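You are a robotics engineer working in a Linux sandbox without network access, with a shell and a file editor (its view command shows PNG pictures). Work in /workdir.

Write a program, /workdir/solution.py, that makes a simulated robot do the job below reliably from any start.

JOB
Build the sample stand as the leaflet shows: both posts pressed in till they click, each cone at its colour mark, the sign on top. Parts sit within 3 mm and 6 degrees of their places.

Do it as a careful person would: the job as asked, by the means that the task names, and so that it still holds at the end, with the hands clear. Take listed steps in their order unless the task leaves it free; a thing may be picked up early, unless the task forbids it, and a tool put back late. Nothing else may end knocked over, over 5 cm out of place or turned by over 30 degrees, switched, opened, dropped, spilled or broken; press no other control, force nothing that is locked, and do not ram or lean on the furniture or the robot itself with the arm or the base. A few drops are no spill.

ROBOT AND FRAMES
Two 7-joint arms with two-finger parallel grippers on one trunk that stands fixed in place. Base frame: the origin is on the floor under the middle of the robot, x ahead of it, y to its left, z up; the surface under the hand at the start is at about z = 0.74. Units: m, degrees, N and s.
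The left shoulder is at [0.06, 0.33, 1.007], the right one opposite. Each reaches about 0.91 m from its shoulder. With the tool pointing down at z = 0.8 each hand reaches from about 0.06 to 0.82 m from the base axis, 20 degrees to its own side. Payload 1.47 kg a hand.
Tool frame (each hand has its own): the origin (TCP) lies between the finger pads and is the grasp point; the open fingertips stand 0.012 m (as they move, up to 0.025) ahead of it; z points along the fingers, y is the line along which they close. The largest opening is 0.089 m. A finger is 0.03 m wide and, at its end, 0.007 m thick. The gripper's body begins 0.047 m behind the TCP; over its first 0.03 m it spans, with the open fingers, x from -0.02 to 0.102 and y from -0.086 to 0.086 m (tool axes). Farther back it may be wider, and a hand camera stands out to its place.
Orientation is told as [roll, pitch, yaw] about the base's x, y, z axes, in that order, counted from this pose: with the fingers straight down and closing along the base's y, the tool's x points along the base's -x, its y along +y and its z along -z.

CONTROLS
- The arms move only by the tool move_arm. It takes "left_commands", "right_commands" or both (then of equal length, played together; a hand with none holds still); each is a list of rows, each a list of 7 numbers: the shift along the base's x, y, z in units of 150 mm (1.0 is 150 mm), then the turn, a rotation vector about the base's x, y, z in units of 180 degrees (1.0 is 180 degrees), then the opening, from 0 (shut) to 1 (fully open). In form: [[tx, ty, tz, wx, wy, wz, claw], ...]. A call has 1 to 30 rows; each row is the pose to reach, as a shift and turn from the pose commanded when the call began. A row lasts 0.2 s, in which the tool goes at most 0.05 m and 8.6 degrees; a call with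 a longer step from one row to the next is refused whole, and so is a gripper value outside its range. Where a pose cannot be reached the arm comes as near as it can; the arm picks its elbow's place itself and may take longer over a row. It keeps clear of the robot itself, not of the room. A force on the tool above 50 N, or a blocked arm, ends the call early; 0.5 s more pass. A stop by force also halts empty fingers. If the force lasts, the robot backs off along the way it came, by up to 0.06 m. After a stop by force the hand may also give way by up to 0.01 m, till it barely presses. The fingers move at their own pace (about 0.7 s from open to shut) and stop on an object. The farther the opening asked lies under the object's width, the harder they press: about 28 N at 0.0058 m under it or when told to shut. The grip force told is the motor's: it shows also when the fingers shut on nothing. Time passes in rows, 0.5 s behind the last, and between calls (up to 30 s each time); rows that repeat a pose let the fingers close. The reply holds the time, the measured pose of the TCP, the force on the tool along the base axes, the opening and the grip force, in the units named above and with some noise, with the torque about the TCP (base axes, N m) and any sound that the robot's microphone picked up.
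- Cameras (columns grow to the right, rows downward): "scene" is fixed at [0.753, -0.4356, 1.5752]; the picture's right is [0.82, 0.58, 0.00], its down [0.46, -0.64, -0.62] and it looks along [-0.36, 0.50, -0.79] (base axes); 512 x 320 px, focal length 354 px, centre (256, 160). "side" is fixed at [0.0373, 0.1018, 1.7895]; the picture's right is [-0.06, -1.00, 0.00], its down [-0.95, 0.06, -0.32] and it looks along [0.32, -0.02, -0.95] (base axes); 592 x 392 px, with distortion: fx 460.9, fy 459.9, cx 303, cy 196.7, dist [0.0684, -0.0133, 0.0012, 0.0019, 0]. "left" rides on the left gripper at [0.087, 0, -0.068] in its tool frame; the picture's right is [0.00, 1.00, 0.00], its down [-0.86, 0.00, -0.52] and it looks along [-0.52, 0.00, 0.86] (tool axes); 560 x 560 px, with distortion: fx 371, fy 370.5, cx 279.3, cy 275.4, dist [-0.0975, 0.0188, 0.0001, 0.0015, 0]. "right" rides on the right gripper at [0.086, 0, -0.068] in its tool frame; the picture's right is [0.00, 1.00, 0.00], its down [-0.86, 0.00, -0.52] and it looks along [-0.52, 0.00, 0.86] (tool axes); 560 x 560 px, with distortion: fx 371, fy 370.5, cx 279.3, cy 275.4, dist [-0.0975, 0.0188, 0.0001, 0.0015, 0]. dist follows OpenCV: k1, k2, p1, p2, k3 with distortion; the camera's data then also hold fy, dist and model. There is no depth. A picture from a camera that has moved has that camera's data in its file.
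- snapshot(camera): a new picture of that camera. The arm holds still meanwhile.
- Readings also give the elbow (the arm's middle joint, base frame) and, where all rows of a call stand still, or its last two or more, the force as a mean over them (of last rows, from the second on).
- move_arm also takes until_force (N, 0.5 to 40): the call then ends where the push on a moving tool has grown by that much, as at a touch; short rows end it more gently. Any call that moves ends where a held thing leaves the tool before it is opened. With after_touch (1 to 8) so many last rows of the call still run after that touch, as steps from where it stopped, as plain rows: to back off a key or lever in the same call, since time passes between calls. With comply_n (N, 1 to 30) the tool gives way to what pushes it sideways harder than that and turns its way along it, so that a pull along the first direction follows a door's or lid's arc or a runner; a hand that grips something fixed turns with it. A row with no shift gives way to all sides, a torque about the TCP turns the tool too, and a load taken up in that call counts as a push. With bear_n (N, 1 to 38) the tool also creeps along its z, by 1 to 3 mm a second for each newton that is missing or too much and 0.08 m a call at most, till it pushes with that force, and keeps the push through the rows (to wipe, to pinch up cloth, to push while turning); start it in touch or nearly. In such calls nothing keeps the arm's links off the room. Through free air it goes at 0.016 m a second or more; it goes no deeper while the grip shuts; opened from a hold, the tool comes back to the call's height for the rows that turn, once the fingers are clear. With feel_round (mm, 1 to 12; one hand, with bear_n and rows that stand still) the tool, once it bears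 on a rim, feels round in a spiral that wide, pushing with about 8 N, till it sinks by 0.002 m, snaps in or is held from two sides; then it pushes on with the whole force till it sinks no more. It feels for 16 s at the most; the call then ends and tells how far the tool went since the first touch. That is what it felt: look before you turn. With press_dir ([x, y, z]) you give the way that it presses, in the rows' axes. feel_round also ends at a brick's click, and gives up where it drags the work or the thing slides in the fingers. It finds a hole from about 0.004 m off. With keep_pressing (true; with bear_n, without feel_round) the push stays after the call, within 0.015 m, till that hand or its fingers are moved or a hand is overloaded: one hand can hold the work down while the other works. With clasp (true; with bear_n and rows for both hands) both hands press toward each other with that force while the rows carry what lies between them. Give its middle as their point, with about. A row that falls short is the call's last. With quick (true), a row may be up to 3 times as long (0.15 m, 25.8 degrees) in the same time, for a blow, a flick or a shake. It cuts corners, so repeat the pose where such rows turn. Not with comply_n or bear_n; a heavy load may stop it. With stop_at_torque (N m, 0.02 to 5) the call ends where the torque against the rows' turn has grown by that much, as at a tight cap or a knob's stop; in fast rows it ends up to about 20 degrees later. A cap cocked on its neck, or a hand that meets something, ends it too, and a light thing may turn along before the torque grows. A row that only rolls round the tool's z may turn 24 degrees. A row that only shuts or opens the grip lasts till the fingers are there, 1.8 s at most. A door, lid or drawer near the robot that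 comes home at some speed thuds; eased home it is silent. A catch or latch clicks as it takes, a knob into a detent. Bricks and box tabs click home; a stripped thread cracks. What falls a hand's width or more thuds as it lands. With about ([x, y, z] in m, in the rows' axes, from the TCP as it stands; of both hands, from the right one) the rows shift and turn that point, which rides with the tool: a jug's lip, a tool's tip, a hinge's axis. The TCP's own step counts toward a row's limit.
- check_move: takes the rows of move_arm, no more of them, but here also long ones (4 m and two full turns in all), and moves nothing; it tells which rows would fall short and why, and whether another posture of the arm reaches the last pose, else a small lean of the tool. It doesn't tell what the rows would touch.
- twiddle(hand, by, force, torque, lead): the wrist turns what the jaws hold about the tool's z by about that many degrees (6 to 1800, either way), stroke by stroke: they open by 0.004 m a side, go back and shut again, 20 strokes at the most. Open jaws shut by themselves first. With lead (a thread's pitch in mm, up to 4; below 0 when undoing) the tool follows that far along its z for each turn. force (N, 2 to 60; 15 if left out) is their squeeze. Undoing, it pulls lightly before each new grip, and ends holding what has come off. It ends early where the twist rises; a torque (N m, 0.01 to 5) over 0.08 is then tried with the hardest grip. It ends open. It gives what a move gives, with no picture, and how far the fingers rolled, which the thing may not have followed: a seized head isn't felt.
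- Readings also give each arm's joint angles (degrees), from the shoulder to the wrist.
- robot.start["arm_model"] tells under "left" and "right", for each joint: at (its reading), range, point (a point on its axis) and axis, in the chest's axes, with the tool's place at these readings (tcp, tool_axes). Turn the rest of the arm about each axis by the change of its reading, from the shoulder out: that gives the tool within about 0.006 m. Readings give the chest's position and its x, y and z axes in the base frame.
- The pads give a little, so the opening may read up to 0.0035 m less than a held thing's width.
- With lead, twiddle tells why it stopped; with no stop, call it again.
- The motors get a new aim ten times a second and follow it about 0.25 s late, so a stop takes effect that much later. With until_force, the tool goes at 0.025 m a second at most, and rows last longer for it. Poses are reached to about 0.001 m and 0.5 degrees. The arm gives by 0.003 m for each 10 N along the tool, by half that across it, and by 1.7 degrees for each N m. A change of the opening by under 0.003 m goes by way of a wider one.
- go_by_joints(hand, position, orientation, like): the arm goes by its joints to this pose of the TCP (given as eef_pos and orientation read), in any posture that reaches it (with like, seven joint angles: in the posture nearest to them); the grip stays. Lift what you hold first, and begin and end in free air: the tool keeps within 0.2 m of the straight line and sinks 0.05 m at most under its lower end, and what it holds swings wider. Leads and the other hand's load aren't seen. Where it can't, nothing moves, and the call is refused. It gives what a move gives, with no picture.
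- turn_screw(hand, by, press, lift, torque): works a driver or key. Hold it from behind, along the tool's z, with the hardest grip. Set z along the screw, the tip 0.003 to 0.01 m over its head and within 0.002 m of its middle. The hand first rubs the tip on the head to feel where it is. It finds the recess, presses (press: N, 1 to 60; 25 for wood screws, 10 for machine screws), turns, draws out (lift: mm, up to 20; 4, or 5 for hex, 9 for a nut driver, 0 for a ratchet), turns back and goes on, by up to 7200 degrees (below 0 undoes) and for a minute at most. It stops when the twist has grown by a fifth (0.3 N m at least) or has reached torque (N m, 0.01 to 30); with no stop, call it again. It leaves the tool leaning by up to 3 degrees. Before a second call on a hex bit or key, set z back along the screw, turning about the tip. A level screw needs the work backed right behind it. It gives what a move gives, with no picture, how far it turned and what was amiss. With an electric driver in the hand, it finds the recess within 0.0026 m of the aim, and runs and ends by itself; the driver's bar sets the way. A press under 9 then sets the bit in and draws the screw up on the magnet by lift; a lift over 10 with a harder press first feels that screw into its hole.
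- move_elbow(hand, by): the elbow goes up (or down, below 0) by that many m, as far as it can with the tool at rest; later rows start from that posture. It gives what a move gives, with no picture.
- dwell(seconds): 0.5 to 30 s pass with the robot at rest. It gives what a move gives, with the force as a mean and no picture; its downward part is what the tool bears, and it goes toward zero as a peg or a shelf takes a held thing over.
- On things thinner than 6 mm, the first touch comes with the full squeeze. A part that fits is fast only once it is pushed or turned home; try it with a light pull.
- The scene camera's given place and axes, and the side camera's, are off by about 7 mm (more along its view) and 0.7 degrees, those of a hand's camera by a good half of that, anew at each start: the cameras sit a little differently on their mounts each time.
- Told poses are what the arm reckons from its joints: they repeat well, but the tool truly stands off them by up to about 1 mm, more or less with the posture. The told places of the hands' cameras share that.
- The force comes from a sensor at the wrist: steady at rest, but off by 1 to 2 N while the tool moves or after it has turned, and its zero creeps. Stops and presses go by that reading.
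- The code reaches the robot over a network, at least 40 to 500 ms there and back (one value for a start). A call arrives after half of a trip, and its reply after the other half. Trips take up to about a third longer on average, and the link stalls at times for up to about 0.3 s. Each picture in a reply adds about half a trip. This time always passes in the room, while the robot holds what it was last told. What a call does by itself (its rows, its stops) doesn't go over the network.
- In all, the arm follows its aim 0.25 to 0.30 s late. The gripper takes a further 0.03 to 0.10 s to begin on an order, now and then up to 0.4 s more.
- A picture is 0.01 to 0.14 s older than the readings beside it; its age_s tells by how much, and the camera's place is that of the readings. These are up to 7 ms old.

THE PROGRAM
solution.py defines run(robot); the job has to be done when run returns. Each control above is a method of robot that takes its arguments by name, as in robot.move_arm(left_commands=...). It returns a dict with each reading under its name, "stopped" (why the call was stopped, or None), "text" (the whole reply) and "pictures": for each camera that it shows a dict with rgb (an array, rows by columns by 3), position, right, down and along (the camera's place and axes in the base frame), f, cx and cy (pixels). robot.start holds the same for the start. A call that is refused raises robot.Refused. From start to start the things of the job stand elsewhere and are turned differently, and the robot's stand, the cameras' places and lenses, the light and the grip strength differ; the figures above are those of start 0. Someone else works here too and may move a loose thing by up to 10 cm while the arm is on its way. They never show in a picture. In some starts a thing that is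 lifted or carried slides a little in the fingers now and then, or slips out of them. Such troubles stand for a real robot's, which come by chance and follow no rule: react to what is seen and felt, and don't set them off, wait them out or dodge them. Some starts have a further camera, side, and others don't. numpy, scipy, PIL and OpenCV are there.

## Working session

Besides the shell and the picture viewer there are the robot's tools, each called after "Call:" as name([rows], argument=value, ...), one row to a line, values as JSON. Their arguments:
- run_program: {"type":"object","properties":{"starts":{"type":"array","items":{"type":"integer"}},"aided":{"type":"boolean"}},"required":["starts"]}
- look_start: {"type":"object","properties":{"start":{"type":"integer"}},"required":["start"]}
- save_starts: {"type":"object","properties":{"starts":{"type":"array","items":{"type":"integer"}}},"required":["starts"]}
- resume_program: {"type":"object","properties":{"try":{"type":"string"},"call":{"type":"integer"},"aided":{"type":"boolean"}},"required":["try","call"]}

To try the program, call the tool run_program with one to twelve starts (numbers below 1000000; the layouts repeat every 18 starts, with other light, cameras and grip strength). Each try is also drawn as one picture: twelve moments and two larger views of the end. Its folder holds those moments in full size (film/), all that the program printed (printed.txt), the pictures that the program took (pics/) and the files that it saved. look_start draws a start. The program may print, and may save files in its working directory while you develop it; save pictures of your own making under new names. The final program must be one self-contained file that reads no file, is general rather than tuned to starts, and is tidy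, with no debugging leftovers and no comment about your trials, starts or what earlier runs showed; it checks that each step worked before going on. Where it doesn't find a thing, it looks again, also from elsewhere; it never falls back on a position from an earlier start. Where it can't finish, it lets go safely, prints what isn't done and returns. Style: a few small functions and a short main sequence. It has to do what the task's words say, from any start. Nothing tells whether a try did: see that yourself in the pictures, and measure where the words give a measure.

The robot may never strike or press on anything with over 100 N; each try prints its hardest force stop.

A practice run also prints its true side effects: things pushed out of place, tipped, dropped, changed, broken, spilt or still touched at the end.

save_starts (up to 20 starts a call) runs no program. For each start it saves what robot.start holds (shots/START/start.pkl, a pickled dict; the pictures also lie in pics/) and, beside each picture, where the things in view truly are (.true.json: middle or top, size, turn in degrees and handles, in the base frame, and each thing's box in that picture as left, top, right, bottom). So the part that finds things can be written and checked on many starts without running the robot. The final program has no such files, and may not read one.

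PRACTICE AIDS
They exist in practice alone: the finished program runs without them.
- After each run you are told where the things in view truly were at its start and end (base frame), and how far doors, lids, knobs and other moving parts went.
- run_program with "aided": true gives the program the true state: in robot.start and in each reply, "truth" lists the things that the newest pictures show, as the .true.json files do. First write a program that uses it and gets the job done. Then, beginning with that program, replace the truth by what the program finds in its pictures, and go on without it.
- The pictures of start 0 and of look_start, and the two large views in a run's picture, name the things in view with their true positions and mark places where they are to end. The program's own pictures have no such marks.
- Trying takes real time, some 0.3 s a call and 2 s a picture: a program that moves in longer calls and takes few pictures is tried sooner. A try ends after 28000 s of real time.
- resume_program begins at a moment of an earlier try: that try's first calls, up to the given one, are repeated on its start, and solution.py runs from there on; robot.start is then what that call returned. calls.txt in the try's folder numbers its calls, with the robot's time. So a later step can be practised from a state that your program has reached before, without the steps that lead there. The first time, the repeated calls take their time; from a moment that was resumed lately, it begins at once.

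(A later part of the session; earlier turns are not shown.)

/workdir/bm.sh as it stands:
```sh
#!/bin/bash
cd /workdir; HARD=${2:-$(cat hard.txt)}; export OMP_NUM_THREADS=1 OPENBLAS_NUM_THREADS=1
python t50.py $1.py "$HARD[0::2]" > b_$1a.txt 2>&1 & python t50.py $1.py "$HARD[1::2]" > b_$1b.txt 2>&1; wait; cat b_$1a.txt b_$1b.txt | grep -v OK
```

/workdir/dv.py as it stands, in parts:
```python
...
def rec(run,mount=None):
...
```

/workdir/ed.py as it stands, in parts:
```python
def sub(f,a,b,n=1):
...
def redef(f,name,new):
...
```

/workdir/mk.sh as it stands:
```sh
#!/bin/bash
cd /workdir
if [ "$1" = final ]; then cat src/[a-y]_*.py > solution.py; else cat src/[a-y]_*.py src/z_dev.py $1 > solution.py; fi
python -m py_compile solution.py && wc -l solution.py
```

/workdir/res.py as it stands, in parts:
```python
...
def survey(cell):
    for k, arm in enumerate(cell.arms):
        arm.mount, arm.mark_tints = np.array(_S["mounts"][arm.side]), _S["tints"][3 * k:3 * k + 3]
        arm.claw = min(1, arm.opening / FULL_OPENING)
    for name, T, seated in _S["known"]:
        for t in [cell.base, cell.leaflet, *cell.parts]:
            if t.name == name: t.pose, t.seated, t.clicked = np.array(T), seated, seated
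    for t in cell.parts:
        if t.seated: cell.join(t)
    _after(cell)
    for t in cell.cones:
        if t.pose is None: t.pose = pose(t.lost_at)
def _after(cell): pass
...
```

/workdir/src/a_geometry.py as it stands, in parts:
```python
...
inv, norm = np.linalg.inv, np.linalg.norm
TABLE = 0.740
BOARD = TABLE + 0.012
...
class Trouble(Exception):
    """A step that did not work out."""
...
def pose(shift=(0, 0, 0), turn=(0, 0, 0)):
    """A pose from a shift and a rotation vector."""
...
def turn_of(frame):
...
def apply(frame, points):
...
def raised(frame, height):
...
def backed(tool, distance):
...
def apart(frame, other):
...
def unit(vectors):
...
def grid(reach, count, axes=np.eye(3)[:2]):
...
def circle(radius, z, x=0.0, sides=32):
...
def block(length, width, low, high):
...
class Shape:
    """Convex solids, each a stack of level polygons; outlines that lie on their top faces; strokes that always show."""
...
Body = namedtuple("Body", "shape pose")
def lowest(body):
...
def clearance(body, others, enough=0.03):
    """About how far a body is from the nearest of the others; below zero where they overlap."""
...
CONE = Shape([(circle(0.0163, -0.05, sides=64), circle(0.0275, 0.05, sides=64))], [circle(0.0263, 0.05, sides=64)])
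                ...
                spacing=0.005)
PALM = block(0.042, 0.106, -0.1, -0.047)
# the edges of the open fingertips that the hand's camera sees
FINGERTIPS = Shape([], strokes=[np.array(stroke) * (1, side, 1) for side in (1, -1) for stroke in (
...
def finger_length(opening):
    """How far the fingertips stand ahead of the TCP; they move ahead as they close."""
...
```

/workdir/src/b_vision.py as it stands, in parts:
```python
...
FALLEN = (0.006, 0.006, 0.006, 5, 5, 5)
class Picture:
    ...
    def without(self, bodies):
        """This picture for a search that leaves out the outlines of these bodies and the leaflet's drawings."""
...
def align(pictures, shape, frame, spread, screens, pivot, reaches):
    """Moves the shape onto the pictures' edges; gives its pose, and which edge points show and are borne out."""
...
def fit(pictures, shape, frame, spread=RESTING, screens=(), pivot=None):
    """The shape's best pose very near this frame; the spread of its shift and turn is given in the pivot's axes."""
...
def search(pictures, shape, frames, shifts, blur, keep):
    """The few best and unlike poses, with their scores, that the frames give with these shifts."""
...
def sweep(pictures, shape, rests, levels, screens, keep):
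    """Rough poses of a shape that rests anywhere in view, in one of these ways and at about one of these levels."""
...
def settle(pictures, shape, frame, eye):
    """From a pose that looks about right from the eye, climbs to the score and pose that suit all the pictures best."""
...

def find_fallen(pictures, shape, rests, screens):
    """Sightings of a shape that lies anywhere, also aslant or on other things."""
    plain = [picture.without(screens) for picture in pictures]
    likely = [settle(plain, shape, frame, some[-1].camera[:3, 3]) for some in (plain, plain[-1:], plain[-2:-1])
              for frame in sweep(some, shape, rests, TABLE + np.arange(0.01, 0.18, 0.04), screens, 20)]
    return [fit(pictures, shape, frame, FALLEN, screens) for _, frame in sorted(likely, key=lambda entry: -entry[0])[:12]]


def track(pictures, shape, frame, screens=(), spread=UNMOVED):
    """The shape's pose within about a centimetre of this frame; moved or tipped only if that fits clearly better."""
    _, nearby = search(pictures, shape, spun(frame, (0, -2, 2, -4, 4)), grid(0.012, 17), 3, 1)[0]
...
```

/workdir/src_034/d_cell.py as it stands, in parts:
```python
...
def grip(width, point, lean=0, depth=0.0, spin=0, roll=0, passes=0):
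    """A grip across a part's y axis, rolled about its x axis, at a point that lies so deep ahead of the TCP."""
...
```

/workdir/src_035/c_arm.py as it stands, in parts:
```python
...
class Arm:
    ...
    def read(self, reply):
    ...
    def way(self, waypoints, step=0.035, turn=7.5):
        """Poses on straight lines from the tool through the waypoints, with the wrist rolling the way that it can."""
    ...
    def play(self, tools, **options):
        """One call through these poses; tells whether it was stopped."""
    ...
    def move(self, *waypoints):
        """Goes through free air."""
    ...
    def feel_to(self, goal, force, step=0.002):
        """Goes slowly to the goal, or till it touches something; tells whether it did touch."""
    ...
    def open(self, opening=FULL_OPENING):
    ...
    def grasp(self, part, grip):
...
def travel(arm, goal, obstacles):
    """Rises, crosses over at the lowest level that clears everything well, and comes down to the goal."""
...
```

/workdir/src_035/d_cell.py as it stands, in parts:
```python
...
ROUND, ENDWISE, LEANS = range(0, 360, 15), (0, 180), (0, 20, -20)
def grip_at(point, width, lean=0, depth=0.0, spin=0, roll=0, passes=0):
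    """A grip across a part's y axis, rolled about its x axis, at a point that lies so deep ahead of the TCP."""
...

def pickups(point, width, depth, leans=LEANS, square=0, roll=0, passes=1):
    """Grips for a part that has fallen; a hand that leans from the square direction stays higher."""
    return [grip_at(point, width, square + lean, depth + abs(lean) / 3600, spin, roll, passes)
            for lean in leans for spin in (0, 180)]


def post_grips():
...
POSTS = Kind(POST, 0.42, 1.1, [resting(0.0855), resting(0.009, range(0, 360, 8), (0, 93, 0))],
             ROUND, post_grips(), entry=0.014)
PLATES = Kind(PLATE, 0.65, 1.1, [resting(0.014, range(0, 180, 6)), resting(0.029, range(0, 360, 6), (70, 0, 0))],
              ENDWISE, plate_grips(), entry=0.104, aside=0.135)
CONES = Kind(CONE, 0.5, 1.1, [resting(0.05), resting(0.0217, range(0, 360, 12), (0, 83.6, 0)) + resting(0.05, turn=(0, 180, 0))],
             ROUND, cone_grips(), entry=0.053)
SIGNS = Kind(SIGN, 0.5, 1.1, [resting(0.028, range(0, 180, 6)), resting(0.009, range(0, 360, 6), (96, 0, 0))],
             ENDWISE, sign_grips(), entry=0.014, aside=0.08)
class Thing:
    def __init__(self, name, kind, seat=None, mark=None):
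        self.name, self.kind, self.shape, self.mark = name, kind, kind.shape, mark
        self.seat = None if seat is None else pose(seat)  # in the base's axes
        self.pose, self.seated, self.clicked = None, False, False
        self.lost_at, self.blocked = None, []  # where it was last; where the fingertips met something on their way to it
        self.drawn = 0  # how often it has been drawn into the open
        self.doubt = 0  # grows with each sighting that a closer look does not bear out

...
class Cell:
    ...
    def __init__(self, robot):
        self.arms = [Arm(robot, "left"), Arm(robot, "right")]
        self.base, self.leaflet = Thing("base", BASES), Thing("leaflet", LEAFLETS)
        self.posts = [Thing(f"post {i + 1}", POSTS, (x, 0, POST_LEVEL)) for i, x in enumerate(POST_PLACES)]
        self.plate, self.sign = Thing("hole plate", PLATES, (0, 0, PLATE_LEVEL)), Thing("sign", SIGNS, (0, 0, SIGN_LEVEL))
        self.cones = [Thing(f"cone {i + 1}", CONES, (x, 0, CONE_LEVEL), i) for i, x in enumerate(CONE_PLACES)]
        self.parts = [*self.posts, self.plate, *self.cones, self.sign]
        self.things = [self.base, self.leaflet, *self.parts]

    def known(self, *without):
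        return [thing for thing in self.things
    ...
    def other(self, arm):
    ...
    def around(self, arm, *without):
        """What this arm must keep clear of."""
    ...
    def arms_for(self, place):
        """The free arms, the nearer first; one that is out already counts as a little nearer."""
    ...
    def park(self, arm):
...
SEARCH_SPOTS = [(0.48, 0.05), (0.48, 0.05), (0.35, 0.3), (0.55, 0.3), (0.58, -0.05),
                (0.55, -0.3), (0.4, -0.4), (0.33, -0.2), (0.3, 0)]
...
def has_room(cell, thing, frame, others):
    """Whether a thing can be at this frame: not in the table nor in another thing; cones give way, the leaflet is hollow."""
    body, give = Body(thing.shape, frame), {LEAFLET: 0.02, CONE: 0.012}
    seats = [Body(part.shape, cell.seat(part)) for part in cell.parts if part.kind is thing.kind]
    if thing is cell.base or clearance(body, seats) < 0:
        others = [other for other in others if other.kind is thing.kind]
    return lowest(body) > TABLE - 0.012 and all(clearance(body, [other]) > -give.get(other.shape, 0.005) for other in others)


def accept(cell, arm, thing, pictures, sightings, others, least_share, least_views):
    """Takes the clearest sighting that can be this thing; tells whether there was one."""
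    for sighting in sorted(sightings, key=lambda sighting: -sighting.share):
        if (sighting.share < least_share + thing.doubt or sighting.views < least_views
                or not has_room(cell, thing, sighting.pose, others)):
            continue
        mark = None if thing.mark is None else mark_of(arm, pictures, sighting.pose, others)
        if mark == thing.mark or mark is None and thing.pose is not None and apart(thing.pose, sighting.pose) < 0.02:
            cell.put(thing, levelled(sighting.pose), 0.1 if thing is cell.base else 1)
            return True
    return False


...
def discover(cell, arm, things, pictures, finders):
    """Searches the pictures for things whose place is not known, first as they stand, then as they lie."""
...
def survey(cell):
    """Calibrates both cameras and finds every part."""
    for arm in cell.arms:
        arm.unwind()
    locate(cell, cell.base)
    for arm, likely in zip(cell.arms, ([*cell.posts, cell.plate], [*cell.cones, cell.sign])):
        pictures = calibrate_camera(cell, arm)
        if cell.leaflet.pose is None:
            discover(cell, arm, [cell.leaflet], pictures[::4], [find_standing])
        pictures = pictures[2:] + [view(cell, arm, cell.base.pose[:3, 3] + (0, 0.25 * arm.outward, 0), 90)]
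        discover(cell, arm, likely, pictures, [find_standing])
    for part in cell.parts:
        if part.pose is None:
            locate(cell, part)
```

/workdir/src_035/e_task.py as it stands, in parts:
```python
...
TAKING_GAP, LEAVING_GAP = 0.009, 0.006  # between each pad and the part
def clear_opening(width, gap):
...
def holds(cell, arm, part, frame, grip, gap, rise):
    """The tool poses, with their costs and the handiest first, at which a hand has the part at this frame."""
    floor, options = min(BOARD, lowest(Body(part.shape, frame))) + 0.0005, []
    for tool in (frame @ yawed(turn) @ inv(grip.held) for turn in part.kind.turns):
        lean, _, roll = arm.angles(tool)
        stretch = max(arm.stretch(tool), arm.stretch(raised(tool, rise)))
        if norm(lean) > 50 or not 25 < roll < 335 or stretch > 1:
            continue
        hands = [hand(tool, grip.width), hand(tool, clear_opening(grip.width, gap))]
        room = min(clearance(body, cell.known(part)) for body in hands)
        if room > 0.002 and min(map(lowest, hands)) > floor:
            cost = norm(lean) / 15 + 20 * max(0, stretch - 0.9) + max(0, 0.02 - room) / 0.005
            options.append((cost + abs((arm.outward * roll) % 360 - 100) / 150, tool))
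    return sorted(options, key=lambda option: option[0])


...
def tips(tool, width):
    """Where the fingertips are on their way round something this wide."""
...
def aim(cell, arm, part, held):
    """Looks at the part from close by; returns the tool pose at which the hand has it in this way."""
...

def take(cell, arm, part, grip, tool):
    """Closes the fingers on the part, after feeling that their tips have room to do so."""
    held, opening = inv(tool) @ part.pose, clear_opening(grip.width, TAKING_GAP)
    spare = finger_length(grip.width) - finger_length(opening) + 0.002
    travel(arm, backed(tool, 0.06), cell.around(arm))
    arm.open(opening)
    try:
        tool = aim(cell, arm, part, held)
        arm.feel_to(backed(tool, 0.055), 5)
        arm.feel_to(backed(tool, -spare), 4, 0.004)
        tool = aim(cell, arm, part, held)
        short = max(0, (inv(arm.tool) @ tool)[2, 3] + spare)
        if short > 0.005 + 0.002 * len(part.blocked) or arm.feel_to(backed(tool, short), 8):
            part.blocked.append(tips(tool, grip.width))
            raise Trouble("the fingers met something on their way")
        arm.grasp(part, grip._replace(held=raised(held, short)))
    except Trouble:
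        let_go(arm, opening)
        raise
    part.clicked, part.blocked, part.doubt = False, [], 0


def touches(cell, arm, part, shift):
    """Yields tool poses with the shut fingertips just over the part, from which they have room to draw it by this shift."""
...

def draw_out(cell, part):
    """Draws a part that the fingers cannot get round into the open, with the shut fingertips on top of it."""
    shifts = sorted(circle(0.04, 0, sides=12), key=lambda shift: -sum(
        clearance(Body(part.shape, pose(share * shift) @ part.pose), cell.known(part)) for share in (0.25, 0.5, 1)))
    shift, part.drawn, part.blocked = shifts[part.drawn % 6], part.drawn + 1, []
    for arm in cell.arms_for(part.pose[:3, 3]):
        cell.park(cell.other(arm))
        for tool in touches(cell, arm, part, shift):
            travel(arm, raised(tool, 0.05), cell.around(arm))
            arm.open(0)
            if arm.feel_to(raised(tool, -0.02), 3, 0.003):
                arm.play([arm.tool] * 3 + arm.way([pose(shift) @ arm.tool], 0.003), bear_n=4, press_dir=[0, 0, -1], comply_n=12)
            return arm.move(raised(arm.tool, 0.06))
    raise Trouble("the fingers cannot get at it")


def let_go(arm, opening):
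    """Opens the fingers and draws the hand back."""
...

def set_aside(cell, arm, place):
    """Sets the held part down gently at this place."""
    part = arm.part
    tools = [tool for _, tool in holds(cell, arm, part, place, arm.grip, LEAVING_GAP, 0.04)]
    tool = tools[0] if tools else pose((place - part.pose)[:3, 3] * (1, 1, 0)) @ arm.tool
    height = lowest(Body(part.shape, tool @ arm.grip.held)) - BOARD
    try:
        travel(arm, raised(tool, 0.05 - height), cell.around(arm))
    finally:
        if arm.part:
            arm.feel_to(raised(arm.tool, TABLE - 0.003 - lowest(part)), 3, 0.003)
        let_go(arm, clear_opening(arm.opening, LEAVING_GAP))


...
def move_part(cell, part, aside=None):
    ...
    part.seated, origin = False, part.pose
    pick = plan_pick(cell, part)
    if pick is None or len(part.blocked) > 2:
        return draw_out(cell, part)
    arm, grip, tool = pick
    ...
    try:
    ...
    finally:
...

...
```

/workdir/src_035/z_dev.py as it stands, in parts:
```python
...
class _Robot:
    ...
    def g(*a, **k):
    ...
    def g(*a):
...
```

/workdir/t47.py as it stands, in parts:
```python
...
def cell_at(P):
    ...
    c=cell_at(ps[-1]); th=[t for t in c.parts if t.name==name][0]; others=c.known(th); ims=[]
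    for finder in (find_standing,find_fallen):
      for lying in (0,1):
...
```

View /workdir/v/a.png

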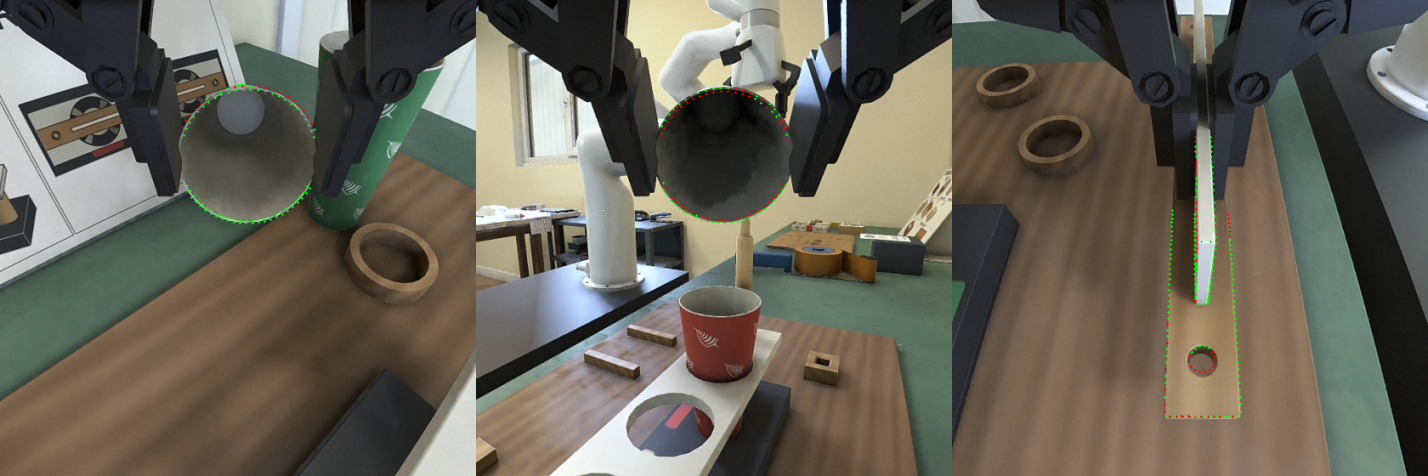

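```bash
cd /workdir && cat > t59.py <<'EOF'
from dv import *
import re
def cands(picture, shape, frame, rock):
    tool, sideways, twist = picture.tool, 0.0005 + rock * 0.0003, 0.4 + rock / 2
    spread = (0.004, sideways, 0.004, twist, 3, twist)
    swung = [tool @ pose(turn=(tilt, swing, 0)) @ inv(tool) @ frame
             for tilt in np.arange(-rock, rock + 1, 2.5) for swing in range(-30, 31, 2)]
    slid = search([picture], shape, swung, grid(0.021, 15, tool[:3, ::2].T[:2]), 8, 5)
    here = fit([picture], shape, frame, (0.0015, sideways, 0.001, 0.5, 1, 0.5), pivot=tool)
    others = []
    for start in [frame] + [start for _, start in slid]:
        for reaches in ((24, 16, 12, 8), (12, 8)):
            start = align([picture], shape, start, spread, (), tool, reaches)[0]
        others.append(fit([picture], shape, start, spread, pivot=tool))
    return here,others
for run in sys.argv[1:]:
    if not os.path.exists(f'{run}/rec.pkl'): continue
    run=run.split('/')[-1]
    log=open(f'runs/{run}/log.txt').read(); R=rec(run)
    for n,name in re.findall(r'picture (\d+)\n.*track_held -> (\w+) ',log):
        P=R[int(n)]; sh=globals()[name]; T=P.tool@P.r['load']
        here,others=cands(P,sh,T,5 if sh is CONE else 0)
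        far=[o for o in others if abs(apply(o.pose-here.pose,sh.cloud)).max()>0.002]
        if far:
            o=max(far,key=lambda o:o.share-5*apart(o.pose,T))
            if o.share>here.share-0.0: print(run,n,name,f'here {here.share:.2f} other {o.share:.2f} apart {apart(o.pose,T)*1e3:.1f} turn {norm(turn_of(o.pose@inv(T))):.1f}','TAKEN' if o.share-5*apart(o.pose,T)-0.05>here.share-5*apart(here.pose,T) else '',flush=True)
EOF
export OMP_NUM_THREADS=1 OPENBLAS_NUM_THREADS=1; (python t59.py runs/035_start3* runs/024_start2[2-7] > d1.txt 2>&1 & python t59.py runs/035_start4* runs/024_start2[89] runs/024_start3* > d2.txt 2>&1; wait); cat d1.txt d2.txt | sort -k3,3 -k1,1 -k2,2n
python - <<'EOF'
from dv import *
cam=np.array([0.087,0,-0.068])
for k,kind in (('post',POSTS),('plate',PLATES),('cone',CONES),('sign',SIGNS)):
    print(k,[f"{i}:{np.degrees(np.arccos(abs(unit(g.held[:3,3]-cam)@g.held[:3,kind.shape.long_axis]))):.0f}" for i,g in enumerate(kind.grips)])
EOF
```

```text
024_start28 58 CONE here 0.34 other 0.72 apart 3.2 turn 1.5 TAKEN
024_start28 59 CONE here 0.70 other 0.72 apart 1.8 turn 1.6 
024_start29 38 CONE here 0.36 other 0.81 apart 1.8 turn 1.8 TAKEN
024_start29 58 CONE here 0.24 other 0.69 apart 4.0 turn 4.7 TAKEN
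024_start29 59 CONE here 0.20 other 0.83 apart 4.8 turn 2.0 TAKEN
024_start31 62 CONE here 0.61 other 0.90 apart 2.9 turn 8.8 TAKEN
024_start31 67 CONE here 0.90 other 0.90 apart 0.4 turn 3.7 
024_start32 86 CONE here 0.24 other 0.79 apart 2.7 turn 0.6 TAKEN
035_start34 60 CONE here 0.68 other 0.69 apart 13.9 turn 15.7 
035_start34 62 CONE here 0.68 other 0.70 apart 15.7 turn 17.5 
035_start34 66 CONE here 0.73 other 0.74 apart 16.5 turn 18.8 
035_start34 99 CONE here 0.69 other 0.85 apart 1.6 turn 3.5 TAKEN
035_start35 56 CONE here 0.69 other 0.81 apart 1.3 turn 2.9 TAKEN
035_start36 68 CONE here 0.51 other 0.90 apart 2.3 turn 0.6 TAKEN
035_start36 72 CONE here 0.23 other 0.83 apart 3.1 turn 3.4 TAKEN
035_start37 45 CONE here 0.29 other 0.91 apart 5.5 turn 5.7 TAKEN
035_start40 56 CONE here 0.38 other 0.83 apart 2.0 turn 2.1 TAKEN
035_start41 74 CONE here 0.58 other 0.70 apart 3.8 turn 3.9 TAKEN
035_start41 75 CONE here 0.54 other 0.57 apart 4.1 turn 1.7 
035_start41 96 CONE here 0.31 other 0.84 apart 2.2 turn 2.4 TAKEN
035_start42 51 CONE here 0.51 other 0.57 apart 2.8 turn 2.3 TAKEN
035_start43 92 CONE here 0.50 other 0.74 apart 3.0 turn 3.3 TAKEN
035_start37 32 PLATE here 0.50 other 0.87 apart 3.1 turn 1.6 TAKEN
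035_start39 32 PLATE here 0.34 other 0.85 apart 5.3 turn 4.3 TAKEN
035_start41 37 PLATE here 0.32 other 0.83 apart 6.0 turn 3.7 TAKEN
035_start45 48 PLATE here 0.21 other 0.90 apart 4.2 turn 0.1 TAKEN
024_start33 30 POST here 0.63 other 0.84 apart 2.8 turn 1.4 TAKEN
035_start44 25 POST here 0.20 other 0.73 apart 38.1 turn 5.8 TAKEN
035_start44 26 POST here 0.34 other 0.77 apart 8.8 turn 7.8 TAKEN
024_start28 92 SIGN here 0.78 other 0.83 apart 3.9 turn 1.5 
024_start28 99 SIGN here 0.83 other 0.88 apart 1.8 turn 0.4 
024_start28 100 SIGN here 0.75 other 0.84 apart 2.1 turn 0.7 TAKEN
024_start30 87 SIGN here 0.71 other 0.80 apart 4.8 turn 1.8 TAKEN
024_start30 88 SIGN here 0.81 other 0.82 apart 1.5 turn 0.4 
024_start32 96 SIGN here 0.74 other 0.81 apart 3.9 turn 1.2 TAKEN
024_start32 104 SIGN here 0.78 other 0.81 apart 1.3 turn 0.6 
024_start32 105 SIGN here 0.79 other 0.83 apart 3.2 turn 1.1 
024_start33 95 SIGN here 0.76 other 0.87 apart 4.1 turn 1.8 TAKEN
024_start33 102 SIGN here 0.77 other 0.84 apart 3.6 turn 1.4 TAKEN
024_start33 103 SIGN here 0.78 other 0.82 apart 4.0 turn 1.7 
035_start34 152 SIGN here 0.76 other 0.86 apart 3.1 turn 1.6 TAKEN
035_start34 159 SIGN here 0.45 other 0.90 apart 20.6 turn 8.3 TAKEN
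035_start34 160 SIGN here 0.59 other 0.81 apart 26.0 turn 12.5 TAKEN
035_start34 163 SIGN here 0.74 other 0.78 apart 2.6 turn 0.9 
035_start35 81 SIGN here 0.84 other 0.85 apart 1.9 turn 0.6 
035_start35 89 SIGN here 0.85 other 0.86 apart 1.3 turn 0.6 
035_start36 129 SIGN here 0.68 other 0.87 apart 4.9 turn 1.6 TAKEN
035_start36 136 SIGN here 0.75 other 0.86 apart 3.7 turn 2.0 TAKEN
035_start36 137 SIGN here 0.82 other 0.86 apart 3.1 turn 1.4 
035_start36 144 SIGN here 0.88 other 0.89 apart 2.9 turn 1.7 
035_start36 145 SIGN here 0.85 other 0.87 apart 3.1 turn 1.9 
035_start36 146 SIGN here 0.84 other 0.88 apart 2.7 turn 1.5 
035_start37 76 SIGN here 0.82 other 0.86 apart 2.0 turn 1.4 
035_start39 84 SIGN here 0.84 other 0.85 apart 1.5 turn 0.8 
035_start41 109 SIGN here 0.70 other 0.72 apart 3.5 turn 1.1 
035_start41 116 SIGN here 0.72 other 0.78 apart 6.9 turn 3.2 
035_start41 117 SIGN here 0.79 other 0.82 apart 2.7 turn 0.9 
035_start41 118 SIGN here 0.74 other 0.84 apart 2.3 turn 0.8 TAKEN
035_start42 78 SIGN here 0.78 other 0.80 apart 2.6 turn 0.5 
035_start42 79 SIGN here 0.82 other 0.83 apart 3.7 turn 2.2 
035_start43 100 SIGN here 0.75 other 0.83 apart 4.0 turn 1.5 TAKEN
035_start43 108 SIGN here 0.80 other 0.80 apart 1.1 turn 0.4 
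post ['0:37', '1:22', '2:51', '3:33', '4:20', '5:46', '6:49', '7:41', '8:71', '9:23', '10:30', '11:63', '12:42', '13:49', '14:62', '15:28', '16:26', '17:72', '18:37', '19:59', '20:55', '21:35', '22:23', '23:83', '24:32', '25:72', '26:48', '27:45', '28:20', '29:85', '30:67', '31:31', '32:90', '33:17', '34:43', '35:48', '36:81', '37:27', '38:79', '39:15', '40:56', '41:42']
plate ['0:46', '1:49', '2:67', '3:70', '4:24', '5:28', '6:65', '7:67', '8:87', '9:89', '10:37', '11:40', '12:30', '13:32', '14:44', '15:48', '16:15', '17:18', '18:82', '19:25', '20:67', '21:15', '22:54', '23:5', '24:59', '25:39', '26:78', '27:25', '28:41', '29:55']
cone ['0:38', '1:23', '2:53', '3:41', '4:45', '5:64', '6:28', '7:21', '8:66', '9:81', '10:16', '11:6', '12:82', '13:50', '14:39', '15:75', '16:24', '17:26', '18:57', '19:89', '20:14', '21:7', '22:72', '23:59', '24:35', '25:84', '26:22', '27:32', '28:52', '29:81', '30:12', '31:9', '32:65', '33:34', '34:54', '35:54', '36:34', '37:17', '38:76', '39:70', '40:19', '41:5', '42:87', '43:29', '44:64', '45:47', '46:42', '47:15', '48:88', '49:61', '50:24', '51:4', '52:77', '53:26', '54:74', '55:42', '56:50', '57:13', '58:84', '59:55', '60:29', '61:4', '62:70', '63:23', '64:55', '65:6', '66:71']
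sign ['0:34', '1:50', '2:21', '3:71', '4:19', '5:58', '6:10', '7:46', '8:0', '9:75', '10:24', '11:63', '12:15', '13:51', '14:7', '15:75', '16:24', '17:63', '18:15', '19:51', '20:7']
```

```bash
cd /workdir && python - <<'EOF'
from ed import *
sub('a','''# the edges of the open fingertips''','''# the edges of the open fingertips''')
sub('a','''PALM = block''','''KIT_BOARD = Shape([block(0.62, 0.34, -0.006, 0.006)], spacing=0.005)
PALM = block''')
redef('d','pickups','''
def pickups(point, width, depth, leans=LEANS, square=0, roll=0, passes=1):
    """Grips for a part that has fallen; a hand that leans stays higher, and one that leans far has its camera on top."""
    return [grip_at(point, width, square + lean, depth + abs(lean) / 3600, spin, roll, passes)
            for lean in leans for spin in (0, 180) if abs(lean) < 30 or (lean < 0) == (spin > 0)]
''')
sub('d','''        self.drawn = 0  # how often it has been drawn into the open
''','''        self.drawn = []  # from where it has been drawn into the open
''')
sub('d','''        self.things = [self.base, self.leaflet, *self.parts]
''','''        self.things = [self.base, self.leaflet, *self.parts]
        self.boards = []  # the board that the kit lies on, once it is found
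''')
sub('d','lowest(body) > TABLE - 0.012','lowest(body) > TABLE - 0.016')
sub('d','''        if (sighting.share < least_share + thing.doubt or sighting.views < least_views
                or not has_room(cell, thing, sighting.pose, others)):
''','''        enough = sighting.views > (least_views if sighting.share < 0.75 else min(least_views, 0.6))
        if sighting.share < least_share + thing.doubt or not enough or not has_room(cell, thing, sighting.pose, others):
''')
sub('d','''            discover(cell, arm, [cell.leaflet], pictures[::4], [find_standing])
''','''            discover(cell, arm, [cell.leaflet], pictures[::4], [find_standing])
        board = track(pictures, KIT_BOARD, cell.base.pose @ pose((0, -0.03, -0.016)), cell.known())
        cell.boards = [Body(KIT_BOARD, board.pose)] if board.share > 0.5 else cell.boards
''')
redef('b','find_fallen','''
def find_fallen(pictures, shape, rests, screens):
    """Sightings of a shape that lies anywhere, also aslant or on other things."""
    plain, levels = [picture.without(screens) for picture in pictures], TABLE + np.arange(0.01, 0.18, 0.04)
    likely = [settle(judges, shape, frame, some[-1].camera[:3, 3])
              for judges, some in ((plain, plain), (plain, plain[-1:]), (plain, plain[-2:-1]), (pictures, pictures))
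              for frame in sweep(some, shape, rests, levels, screens, 20)]
    frames = [frame for _, frame in sorted(likely, key=lambda entry: -entry[0]) if lowest(Body(shape, frame)) > TABLE - 0.02]
    return [fit(pictures, shape, frame, FALLEN, screens) for frame in frames[:20]]
''')
sub('e','''        if room > 0.002 and min(map(lowest, hands)) > floor:
''','''        if room > 0.002 and all(lowest(body) > floor and clearance(body, cell.boards) > -0.003 for body in hands):
''')
redef('e','take','''
def take(cell, arm, part, grip, tool):
    """Closes the fingers on the part, after feeling that their tips have room to do so."""
    held, opening = inv(tool) @ part.pose, clear_opening(grip.width, TAKING_GAP)
    spare = finger_length(grip.width) - finger_length(opening) + 0.002
    travel(arm, backed(tool, 0.06), cell.around(arm))
    arm.open(opening)
    try:
        tool = aim(cell, arm, part, held)
        arm.feel_to(backed(tool, 0.055), 5)
        touched = arm.feel_to(backed(tool, -spare), 4, 0.004)
        tool = aim(cell, arm, part, held)
        short = max(0, (inv(arm.tool) @ tool)[2, 3] + spare * touched)
        if short > min(0.005 + 0.002 * len(part.blocked), 0.011) or arm.feel_to(backed(tool, short), 8):
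            raise Trouble("the fingers met something on their way")
        arm.grasp(part, grip._replace(held=raised(held, short)))
    except Trouble:
        part.blocked.append(tips(tool, grip.width))
        let_go(arm, opening)
        raise
    part.clicked, part.blocked, part.doubt = False, [], 0
''')
redef('e','draw_out','''
def room_ahead(cell, part, shift):
    """How much room the part has on its way along this shift and beyond."""
    bodies = [Body(part.shape, pose(share * shift) @ part.pose) for share in (0.25, 0.5, 1, 2)]
    return (sum(clearance(body, cell.known(part)) for body in bodies)
            + 10 * sum(min(0, clearance(body, cell.boards) + 0.002) for body in bodies[:3]))


def draw_out(cell, part):
    """Draws a part that the fingers cannot get round into the open, with the shut fingertips on top of it."""
    shifts = sorted(circle(0.045, 0, sides=12), key=lambda shift: -room_ahead(cell, part, shift))
    shift = shifts[sum(apart(earlier, part.pose) < 0.015 for earlier in part.drawn) % 6]
    part.drawn.append(part.pose)
    for arm in cell.arms_for(part.pose[:3, 3]):
        cell.park(cell.other(arm))
        for tool in touches(cell, arm, part, shift):
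            travel(arm, raised(tool, 0.05), cell.around(arm))
            arm.open(0)
            if arm.feel_to(raised(tool, -0.02), 3, 0.003):
                arm.play([arm.tool] * 3 + arm.way([pose(shift) @ arm.tool], 0.003), bear_n=4, press_dir=[0, 0, -1], comply_n=12)
            return arm.move(raised(arm.tool, 0.06))
    raise Trouble("the fingers cannot get at it")
''')
sub('e','''    if pick is None or len(part.blocked) > 2:
''','''    if pick is None or len(part.blocked) > 2 * len(part.drawn) + 2:
''')
sub('e','part.clicked, part.blocked, part.doubt = False, [], 0','part.clicked, part.blocked, part.drawn, part.doubt = False, [], [], 0')
redef('e','set_aside','''
def rest_holds(cell, arm, place):
    """Yields tool poses that put the held part at this place or, failing that, down somewhere else."""
    part = arm.part
    elsewhere = [pose((*spot, BOARD)) @ rest for spot in SEARCH_SPOTS for rests in part.kind.rests for rest in rests[::4]]
    for frame in [place, *elsewhere]:
        if frame is place or clearance(Body(part.shape, frame), cell.known(part)) > 0.02:
            for _, tool in holds(cell, arm, part, frame, arm.grip, LEAVING_GAP, 0.05)[:1]:
                if arm.reaches([raised(tool, 0.05), tool]):
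                    yield tool


def set_aside(cell, arm, place):
    """Sets the held part down gently, at this place if the hand can."""
    tool = next(rest_holds(cell, arm, place), arm.tool)
    try:
        travel(arm, raised(tool, BOARD + 0.05 - lowest(Body(arm.part.shape, tool @ arm.grip.held))), cell.around(arm))
    finally:
        if arm.part:
            arm.feel_to(raised(arm.tool, TABLE - 0.003 - lowest(arm.part)), 3, 0.003)
        let_go(arm, clear_opening(arm.opening, LEAVING_GAP))
''')
sub('e','''            arm.feel_to(raised(arm.tool, TABLE''','''            arm.feel_to(raised(arm.tool, TABLE''')
EOF
cat > t60.py <<'EOF'
from t47 import *
for run in sys.argv[1:]:
    R=rec(run); out=[]
    for side in ('left','right'):
        ps=[p for p in R.values() if p.r['side']==side]
        k=next(i for i,p in enumerate(ps) if not np.allclose(p.r['mount'],ps[0].r['mount'])); m=ps[k].r['mount']; c=cell_at(ps[k]); pics=ps[k-5:k]
        for p in pics: p.camera=p.tool@m
        t0=time.time(); s=track(pics,KIT_BOARD,c.base.pose@pose((0,-0.03,-0.016)),[t for t in (c.base,c.leaflet) if t.pose is not None])
        out.append(f'{((inv(c.base.pose)@s.pose)[:3,3]*1e3).round(1)} {s.share:.2f}/{s.views:.1f} {time.time()-t0:.1f}s')
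    print(run,*out)
EOF
python t60.py 035_start{34,35,36,37,39,40,41,42,43,44,45}; python t47.py 035_start44 "cone 3" 66 67 68 | grep fallen;  python t47.py 035_start44 "cone 3" 66 67 | grep fallen
```

```text
035_start34 [ -0.1 -30.  -16.8] 0.96/2.7 0.9s [  0.2 -30.6 -17.6] 0.97/2.8 0.9s
035_start35 [  0.3 -29.9 -16.9] 0.96/2.7 0.8s [ -0.3 -30.5 -17.3] 0.97/2.7 0.8s
035_start36 [ -0.1 -30.1 -16.6] 0.97/2.6 0.9s [ -0.3 -30.4 -16.9] 0.92/2.6 0.8s
035_start37 [  0.2 -30.1 -16.6] 0.92/2.7 0.8s [  0.1 -30.  -17.4] 0.91/2.8 0.8s
035_start39 [  0.  -30.1 -16.5] 0.97/2.7 0.8s [  0.3 -30.1 -16.2] 0.92/2.7 0.8s
035_start40 [  0.  -30.1 -16.9] 0.93/2.6 0.9s [  0.  -30.3 -17.1] 0.82/2.7 0.8s
035_start41 [ -0.  -30.3 -16.4] 0.93/2.7 0.8s [ -0.3 -30.5 -16.8] 0.89/2.7 0.8s
035_start42 [  0.  -30.2 -16.8] 0.92/2.7 0.8s [ -0.6 -30.1 -17.8] 0.87/2.8 0.8s
035_start43 [  0.1 -30.2 -16.9] 0.96/2.7 0.8s [ -0.4 -30.3 -16.3] 0.93/2.7 0.7s
035_start44 [  0.  -30.2 -16.9] 0.92/2.7 0.7s [ -0.1 -30.  -16.6] 0.87/2.7 0.7s
035_start45 [  0.1 -30.3 -16.9] 0.95/2.7 0.7s [ -0.  -30.9 -17.5] 0.91/2.6 0.7s
find_fallen 0 (0.4364,-0.0293,0.8230) tilt0.4 yaw-35.04 0.71/1.5 False 0.773 [('base', np.float64(-0.021)), ('cone 2', np.float64(-0.023))]
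find_fallen 0 (0.4125,0.0527,0.8222) tilt38.3 yaw2.85 0.47/0.7 False 0.773 [('base', np.float64(-0.018)), ('cone 1', np.float64(-0.022))]
find_fallen 0 (0.4190,-0.1844,0.7802) tilt13.9 yaw2.43 0.29/2.4 True 0.728 [('base', np.float64(-0.001))]
find_fallen 1 (0.6187,-0.2412,0.7782) tilt60.9 yaw8.92 0.84/2.7 True 0.74 [('leaflet', np.float64(-0.005))]
find_fallen 1 (0.6187,-0.2412,0.7782) tilt60.9 yaw21.57 0.83/2.7 True 0.74 [('leaflet', np.float64(-0.005))]
find_fallen 1 (0.6187,-0.2412,0.7783) tilt60.8 yaw-60.08 0.82/2.8 True 0.74 [('leaflet', np.float64(-0.005))]
find_fallen 0 (0.4360,0.0312,0.8230) tilt0.2 yaw48.09 0.80/1.1 False 0.773 [('base', np.float64(-0.003)), ('cone 1', np.float64(-0.023))]
find_fallen 0 (0.4189,-0.1833,0.7759) tilt10.8 yaw-38.86 0.36/1.3 False 0.724 [('base', np.float64(-0.001))]
find_fallen 0 (0.5559,-0.1983,0.8573) tilt21.9 yaw-6.73 0.36/2.0 True 0.805 []
find_fallen 1 (0.6190,-0.2419,0.7773) tilt60.9 yaw23.08 0.80/1.9 True 0.739 [('leaflet', np.float64(-0.006))]
find_fallen 1 (0.6190,-0.2419,0.7773) tilt60.8 yaw-50.16 0.80/1.9 True 0.739 [('leaflet', np.float64(-0.006))]
find_fallen 1 (0.1888,-0.3437,0.8955) tilt82.0 yaw-57.10 0.58/0.6 True 0.873 []
```

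```bash
cd /workdir && python - <<'EOF'
from ed import *
sub('e','''        if short > min(0.005 + 0.002 * len(part.blocked), 0.011) or arm.feel_to(backed(tool, short), 8):
''','''        part.blocked.append(tips(tool, grip.width))  # stands unless the grasp works
        if short > min(0.003 + 0.002 * len(part.blocked), 0.011) or arm.feel_to(backed(tool, short), 8):
''')
sub('e','''    except Trouble:
        part.blocked.append(tips(tool, grip.width))
''','''    except Trouble:
''')
s=open('res.py').read()
s=s.replace("    _after(cell)\n","    cell.boards = [Body(KIT_BOARD, cell.base.pose @ pose((0, -0.03, -0.0168)))]\n    _after(cell)\n")
open('res.py','w').write(s)
EOF
cat v0.py hard.txt; cat b_v2a.txt b_v2b.txt | grep -v OK; python res.py 035_start40 232 "_lose='cone 2'"; grep -n "^23[0-4]" runs/035_start40/calls.txt | cut -c1-100
```

```text
[2,3,6,7,9,10,11,15,16,17,19,20,22,25,28,29,32,35,38,39,40,41,42,44,45,46,48,49,50,51,52,53,55,56,57,59,61,63]
total 14 14 521
11 post 2 [47, 48] --  [] bad 0.54 39s
48 cone 3 [50, 51, 52] --  [] bad 0.46 9s
48 cone 3 [51, 52, 53] --  [] bad 0.53 9s
63 sign [104, 105] --  0.41/1.8 bad 0.17 26s
63 sign [104, 105, 106] --  [] bad 0.24 35s
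63 sign [105, 106, 107] --  [] bad 0.22 35s
total 5 11 317
1418 solution.py
picture 62 [('post 1', True), ('post 2', True), ('hole plate', True), ('cone 1', True)]
230:230 469.7 s move_arm
231:231 470.5 s move_arm
232:232 471.7 s move_arm
233:233 474.7 s move_arm
234:234 475.7 s move_arm
```

```bash
cd /workdir && python res.py 035_start40 241 && (nohup ./bm.sh v0 > bm0.txt 2>&1 &)
```

```text
1418 solution.py
picture 65 [('post 1', True), ('post 2', True), ('hole plate', True), ('cone 1', True)]
```

Call:
resume_program(try="035_start40", call=241)

```text
start 40: the program ran to its end; ended at 1078 s after 110 calls; force stops 0; side effects: none; picture: runs/036_start40/film.png
truly, at the start (base frame, m): white hole plate middle [0.29, 0.21, 0.768], turned -90.0 degrees; red sample cone middle [0.445, -0.195, 0.802], turned -90.0 degrees; cream sample cone middle [0.385, -0.12, 0.802], turned -90.0 degrees; green sample cone middle [0.522, -0.162, 0.802], turned 94.0 degrees; header sign middle [0.29, -0.08, 0.778], turned -90.0 degrees; wooden post middle [0.405, 0.26, 0.835], turned -90.0 degrees; wooden post middle [0.495, 0.26, 0.835], turned -90.0 degrees; slate stand base middle [0.435, 0.07, 0.762], turned -90.0 degrees; sample kit board middle [0.405, 0.07, 0.754], turned -90.0 degrees; stand leaflet middle [0.717, 0.137, 0.873], turned -95.0 degrees
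truly, at the end (base frame, m): white hole plate middle [0.435, 0.071, 0.821], turned -90.0 degrees; red sample cone middle [0.435, 0.131, 0.822], turned 14.0 degrees; cream sample cone middle [0.454, -0.101, 0.804], turned -8.0 degrees; green sample cone middle [0.522, -0.162, 0.802], turned 94.0 degrees; header sign middle [0.29, -0.08, 0.778], turned -90.0 degrees; wooden post middle [0.435, 0.178, 0.84], turned -103.0 degrees; wooden post middle [0.435, -0.038, 0.84], turned 95.0 degrees; blue tape gun middle [0.399, 0.679, 0.769], turned 10.0 degrees
cone 2: it slipped out of the fingers
cone 2: it slipped out of the fingers
Stopped: the cone 2 is nowhere to be seen. Not in place: cone 2, cone 3, sign
calls 110 pictures 29 clock 1078.3 cpu 897
```

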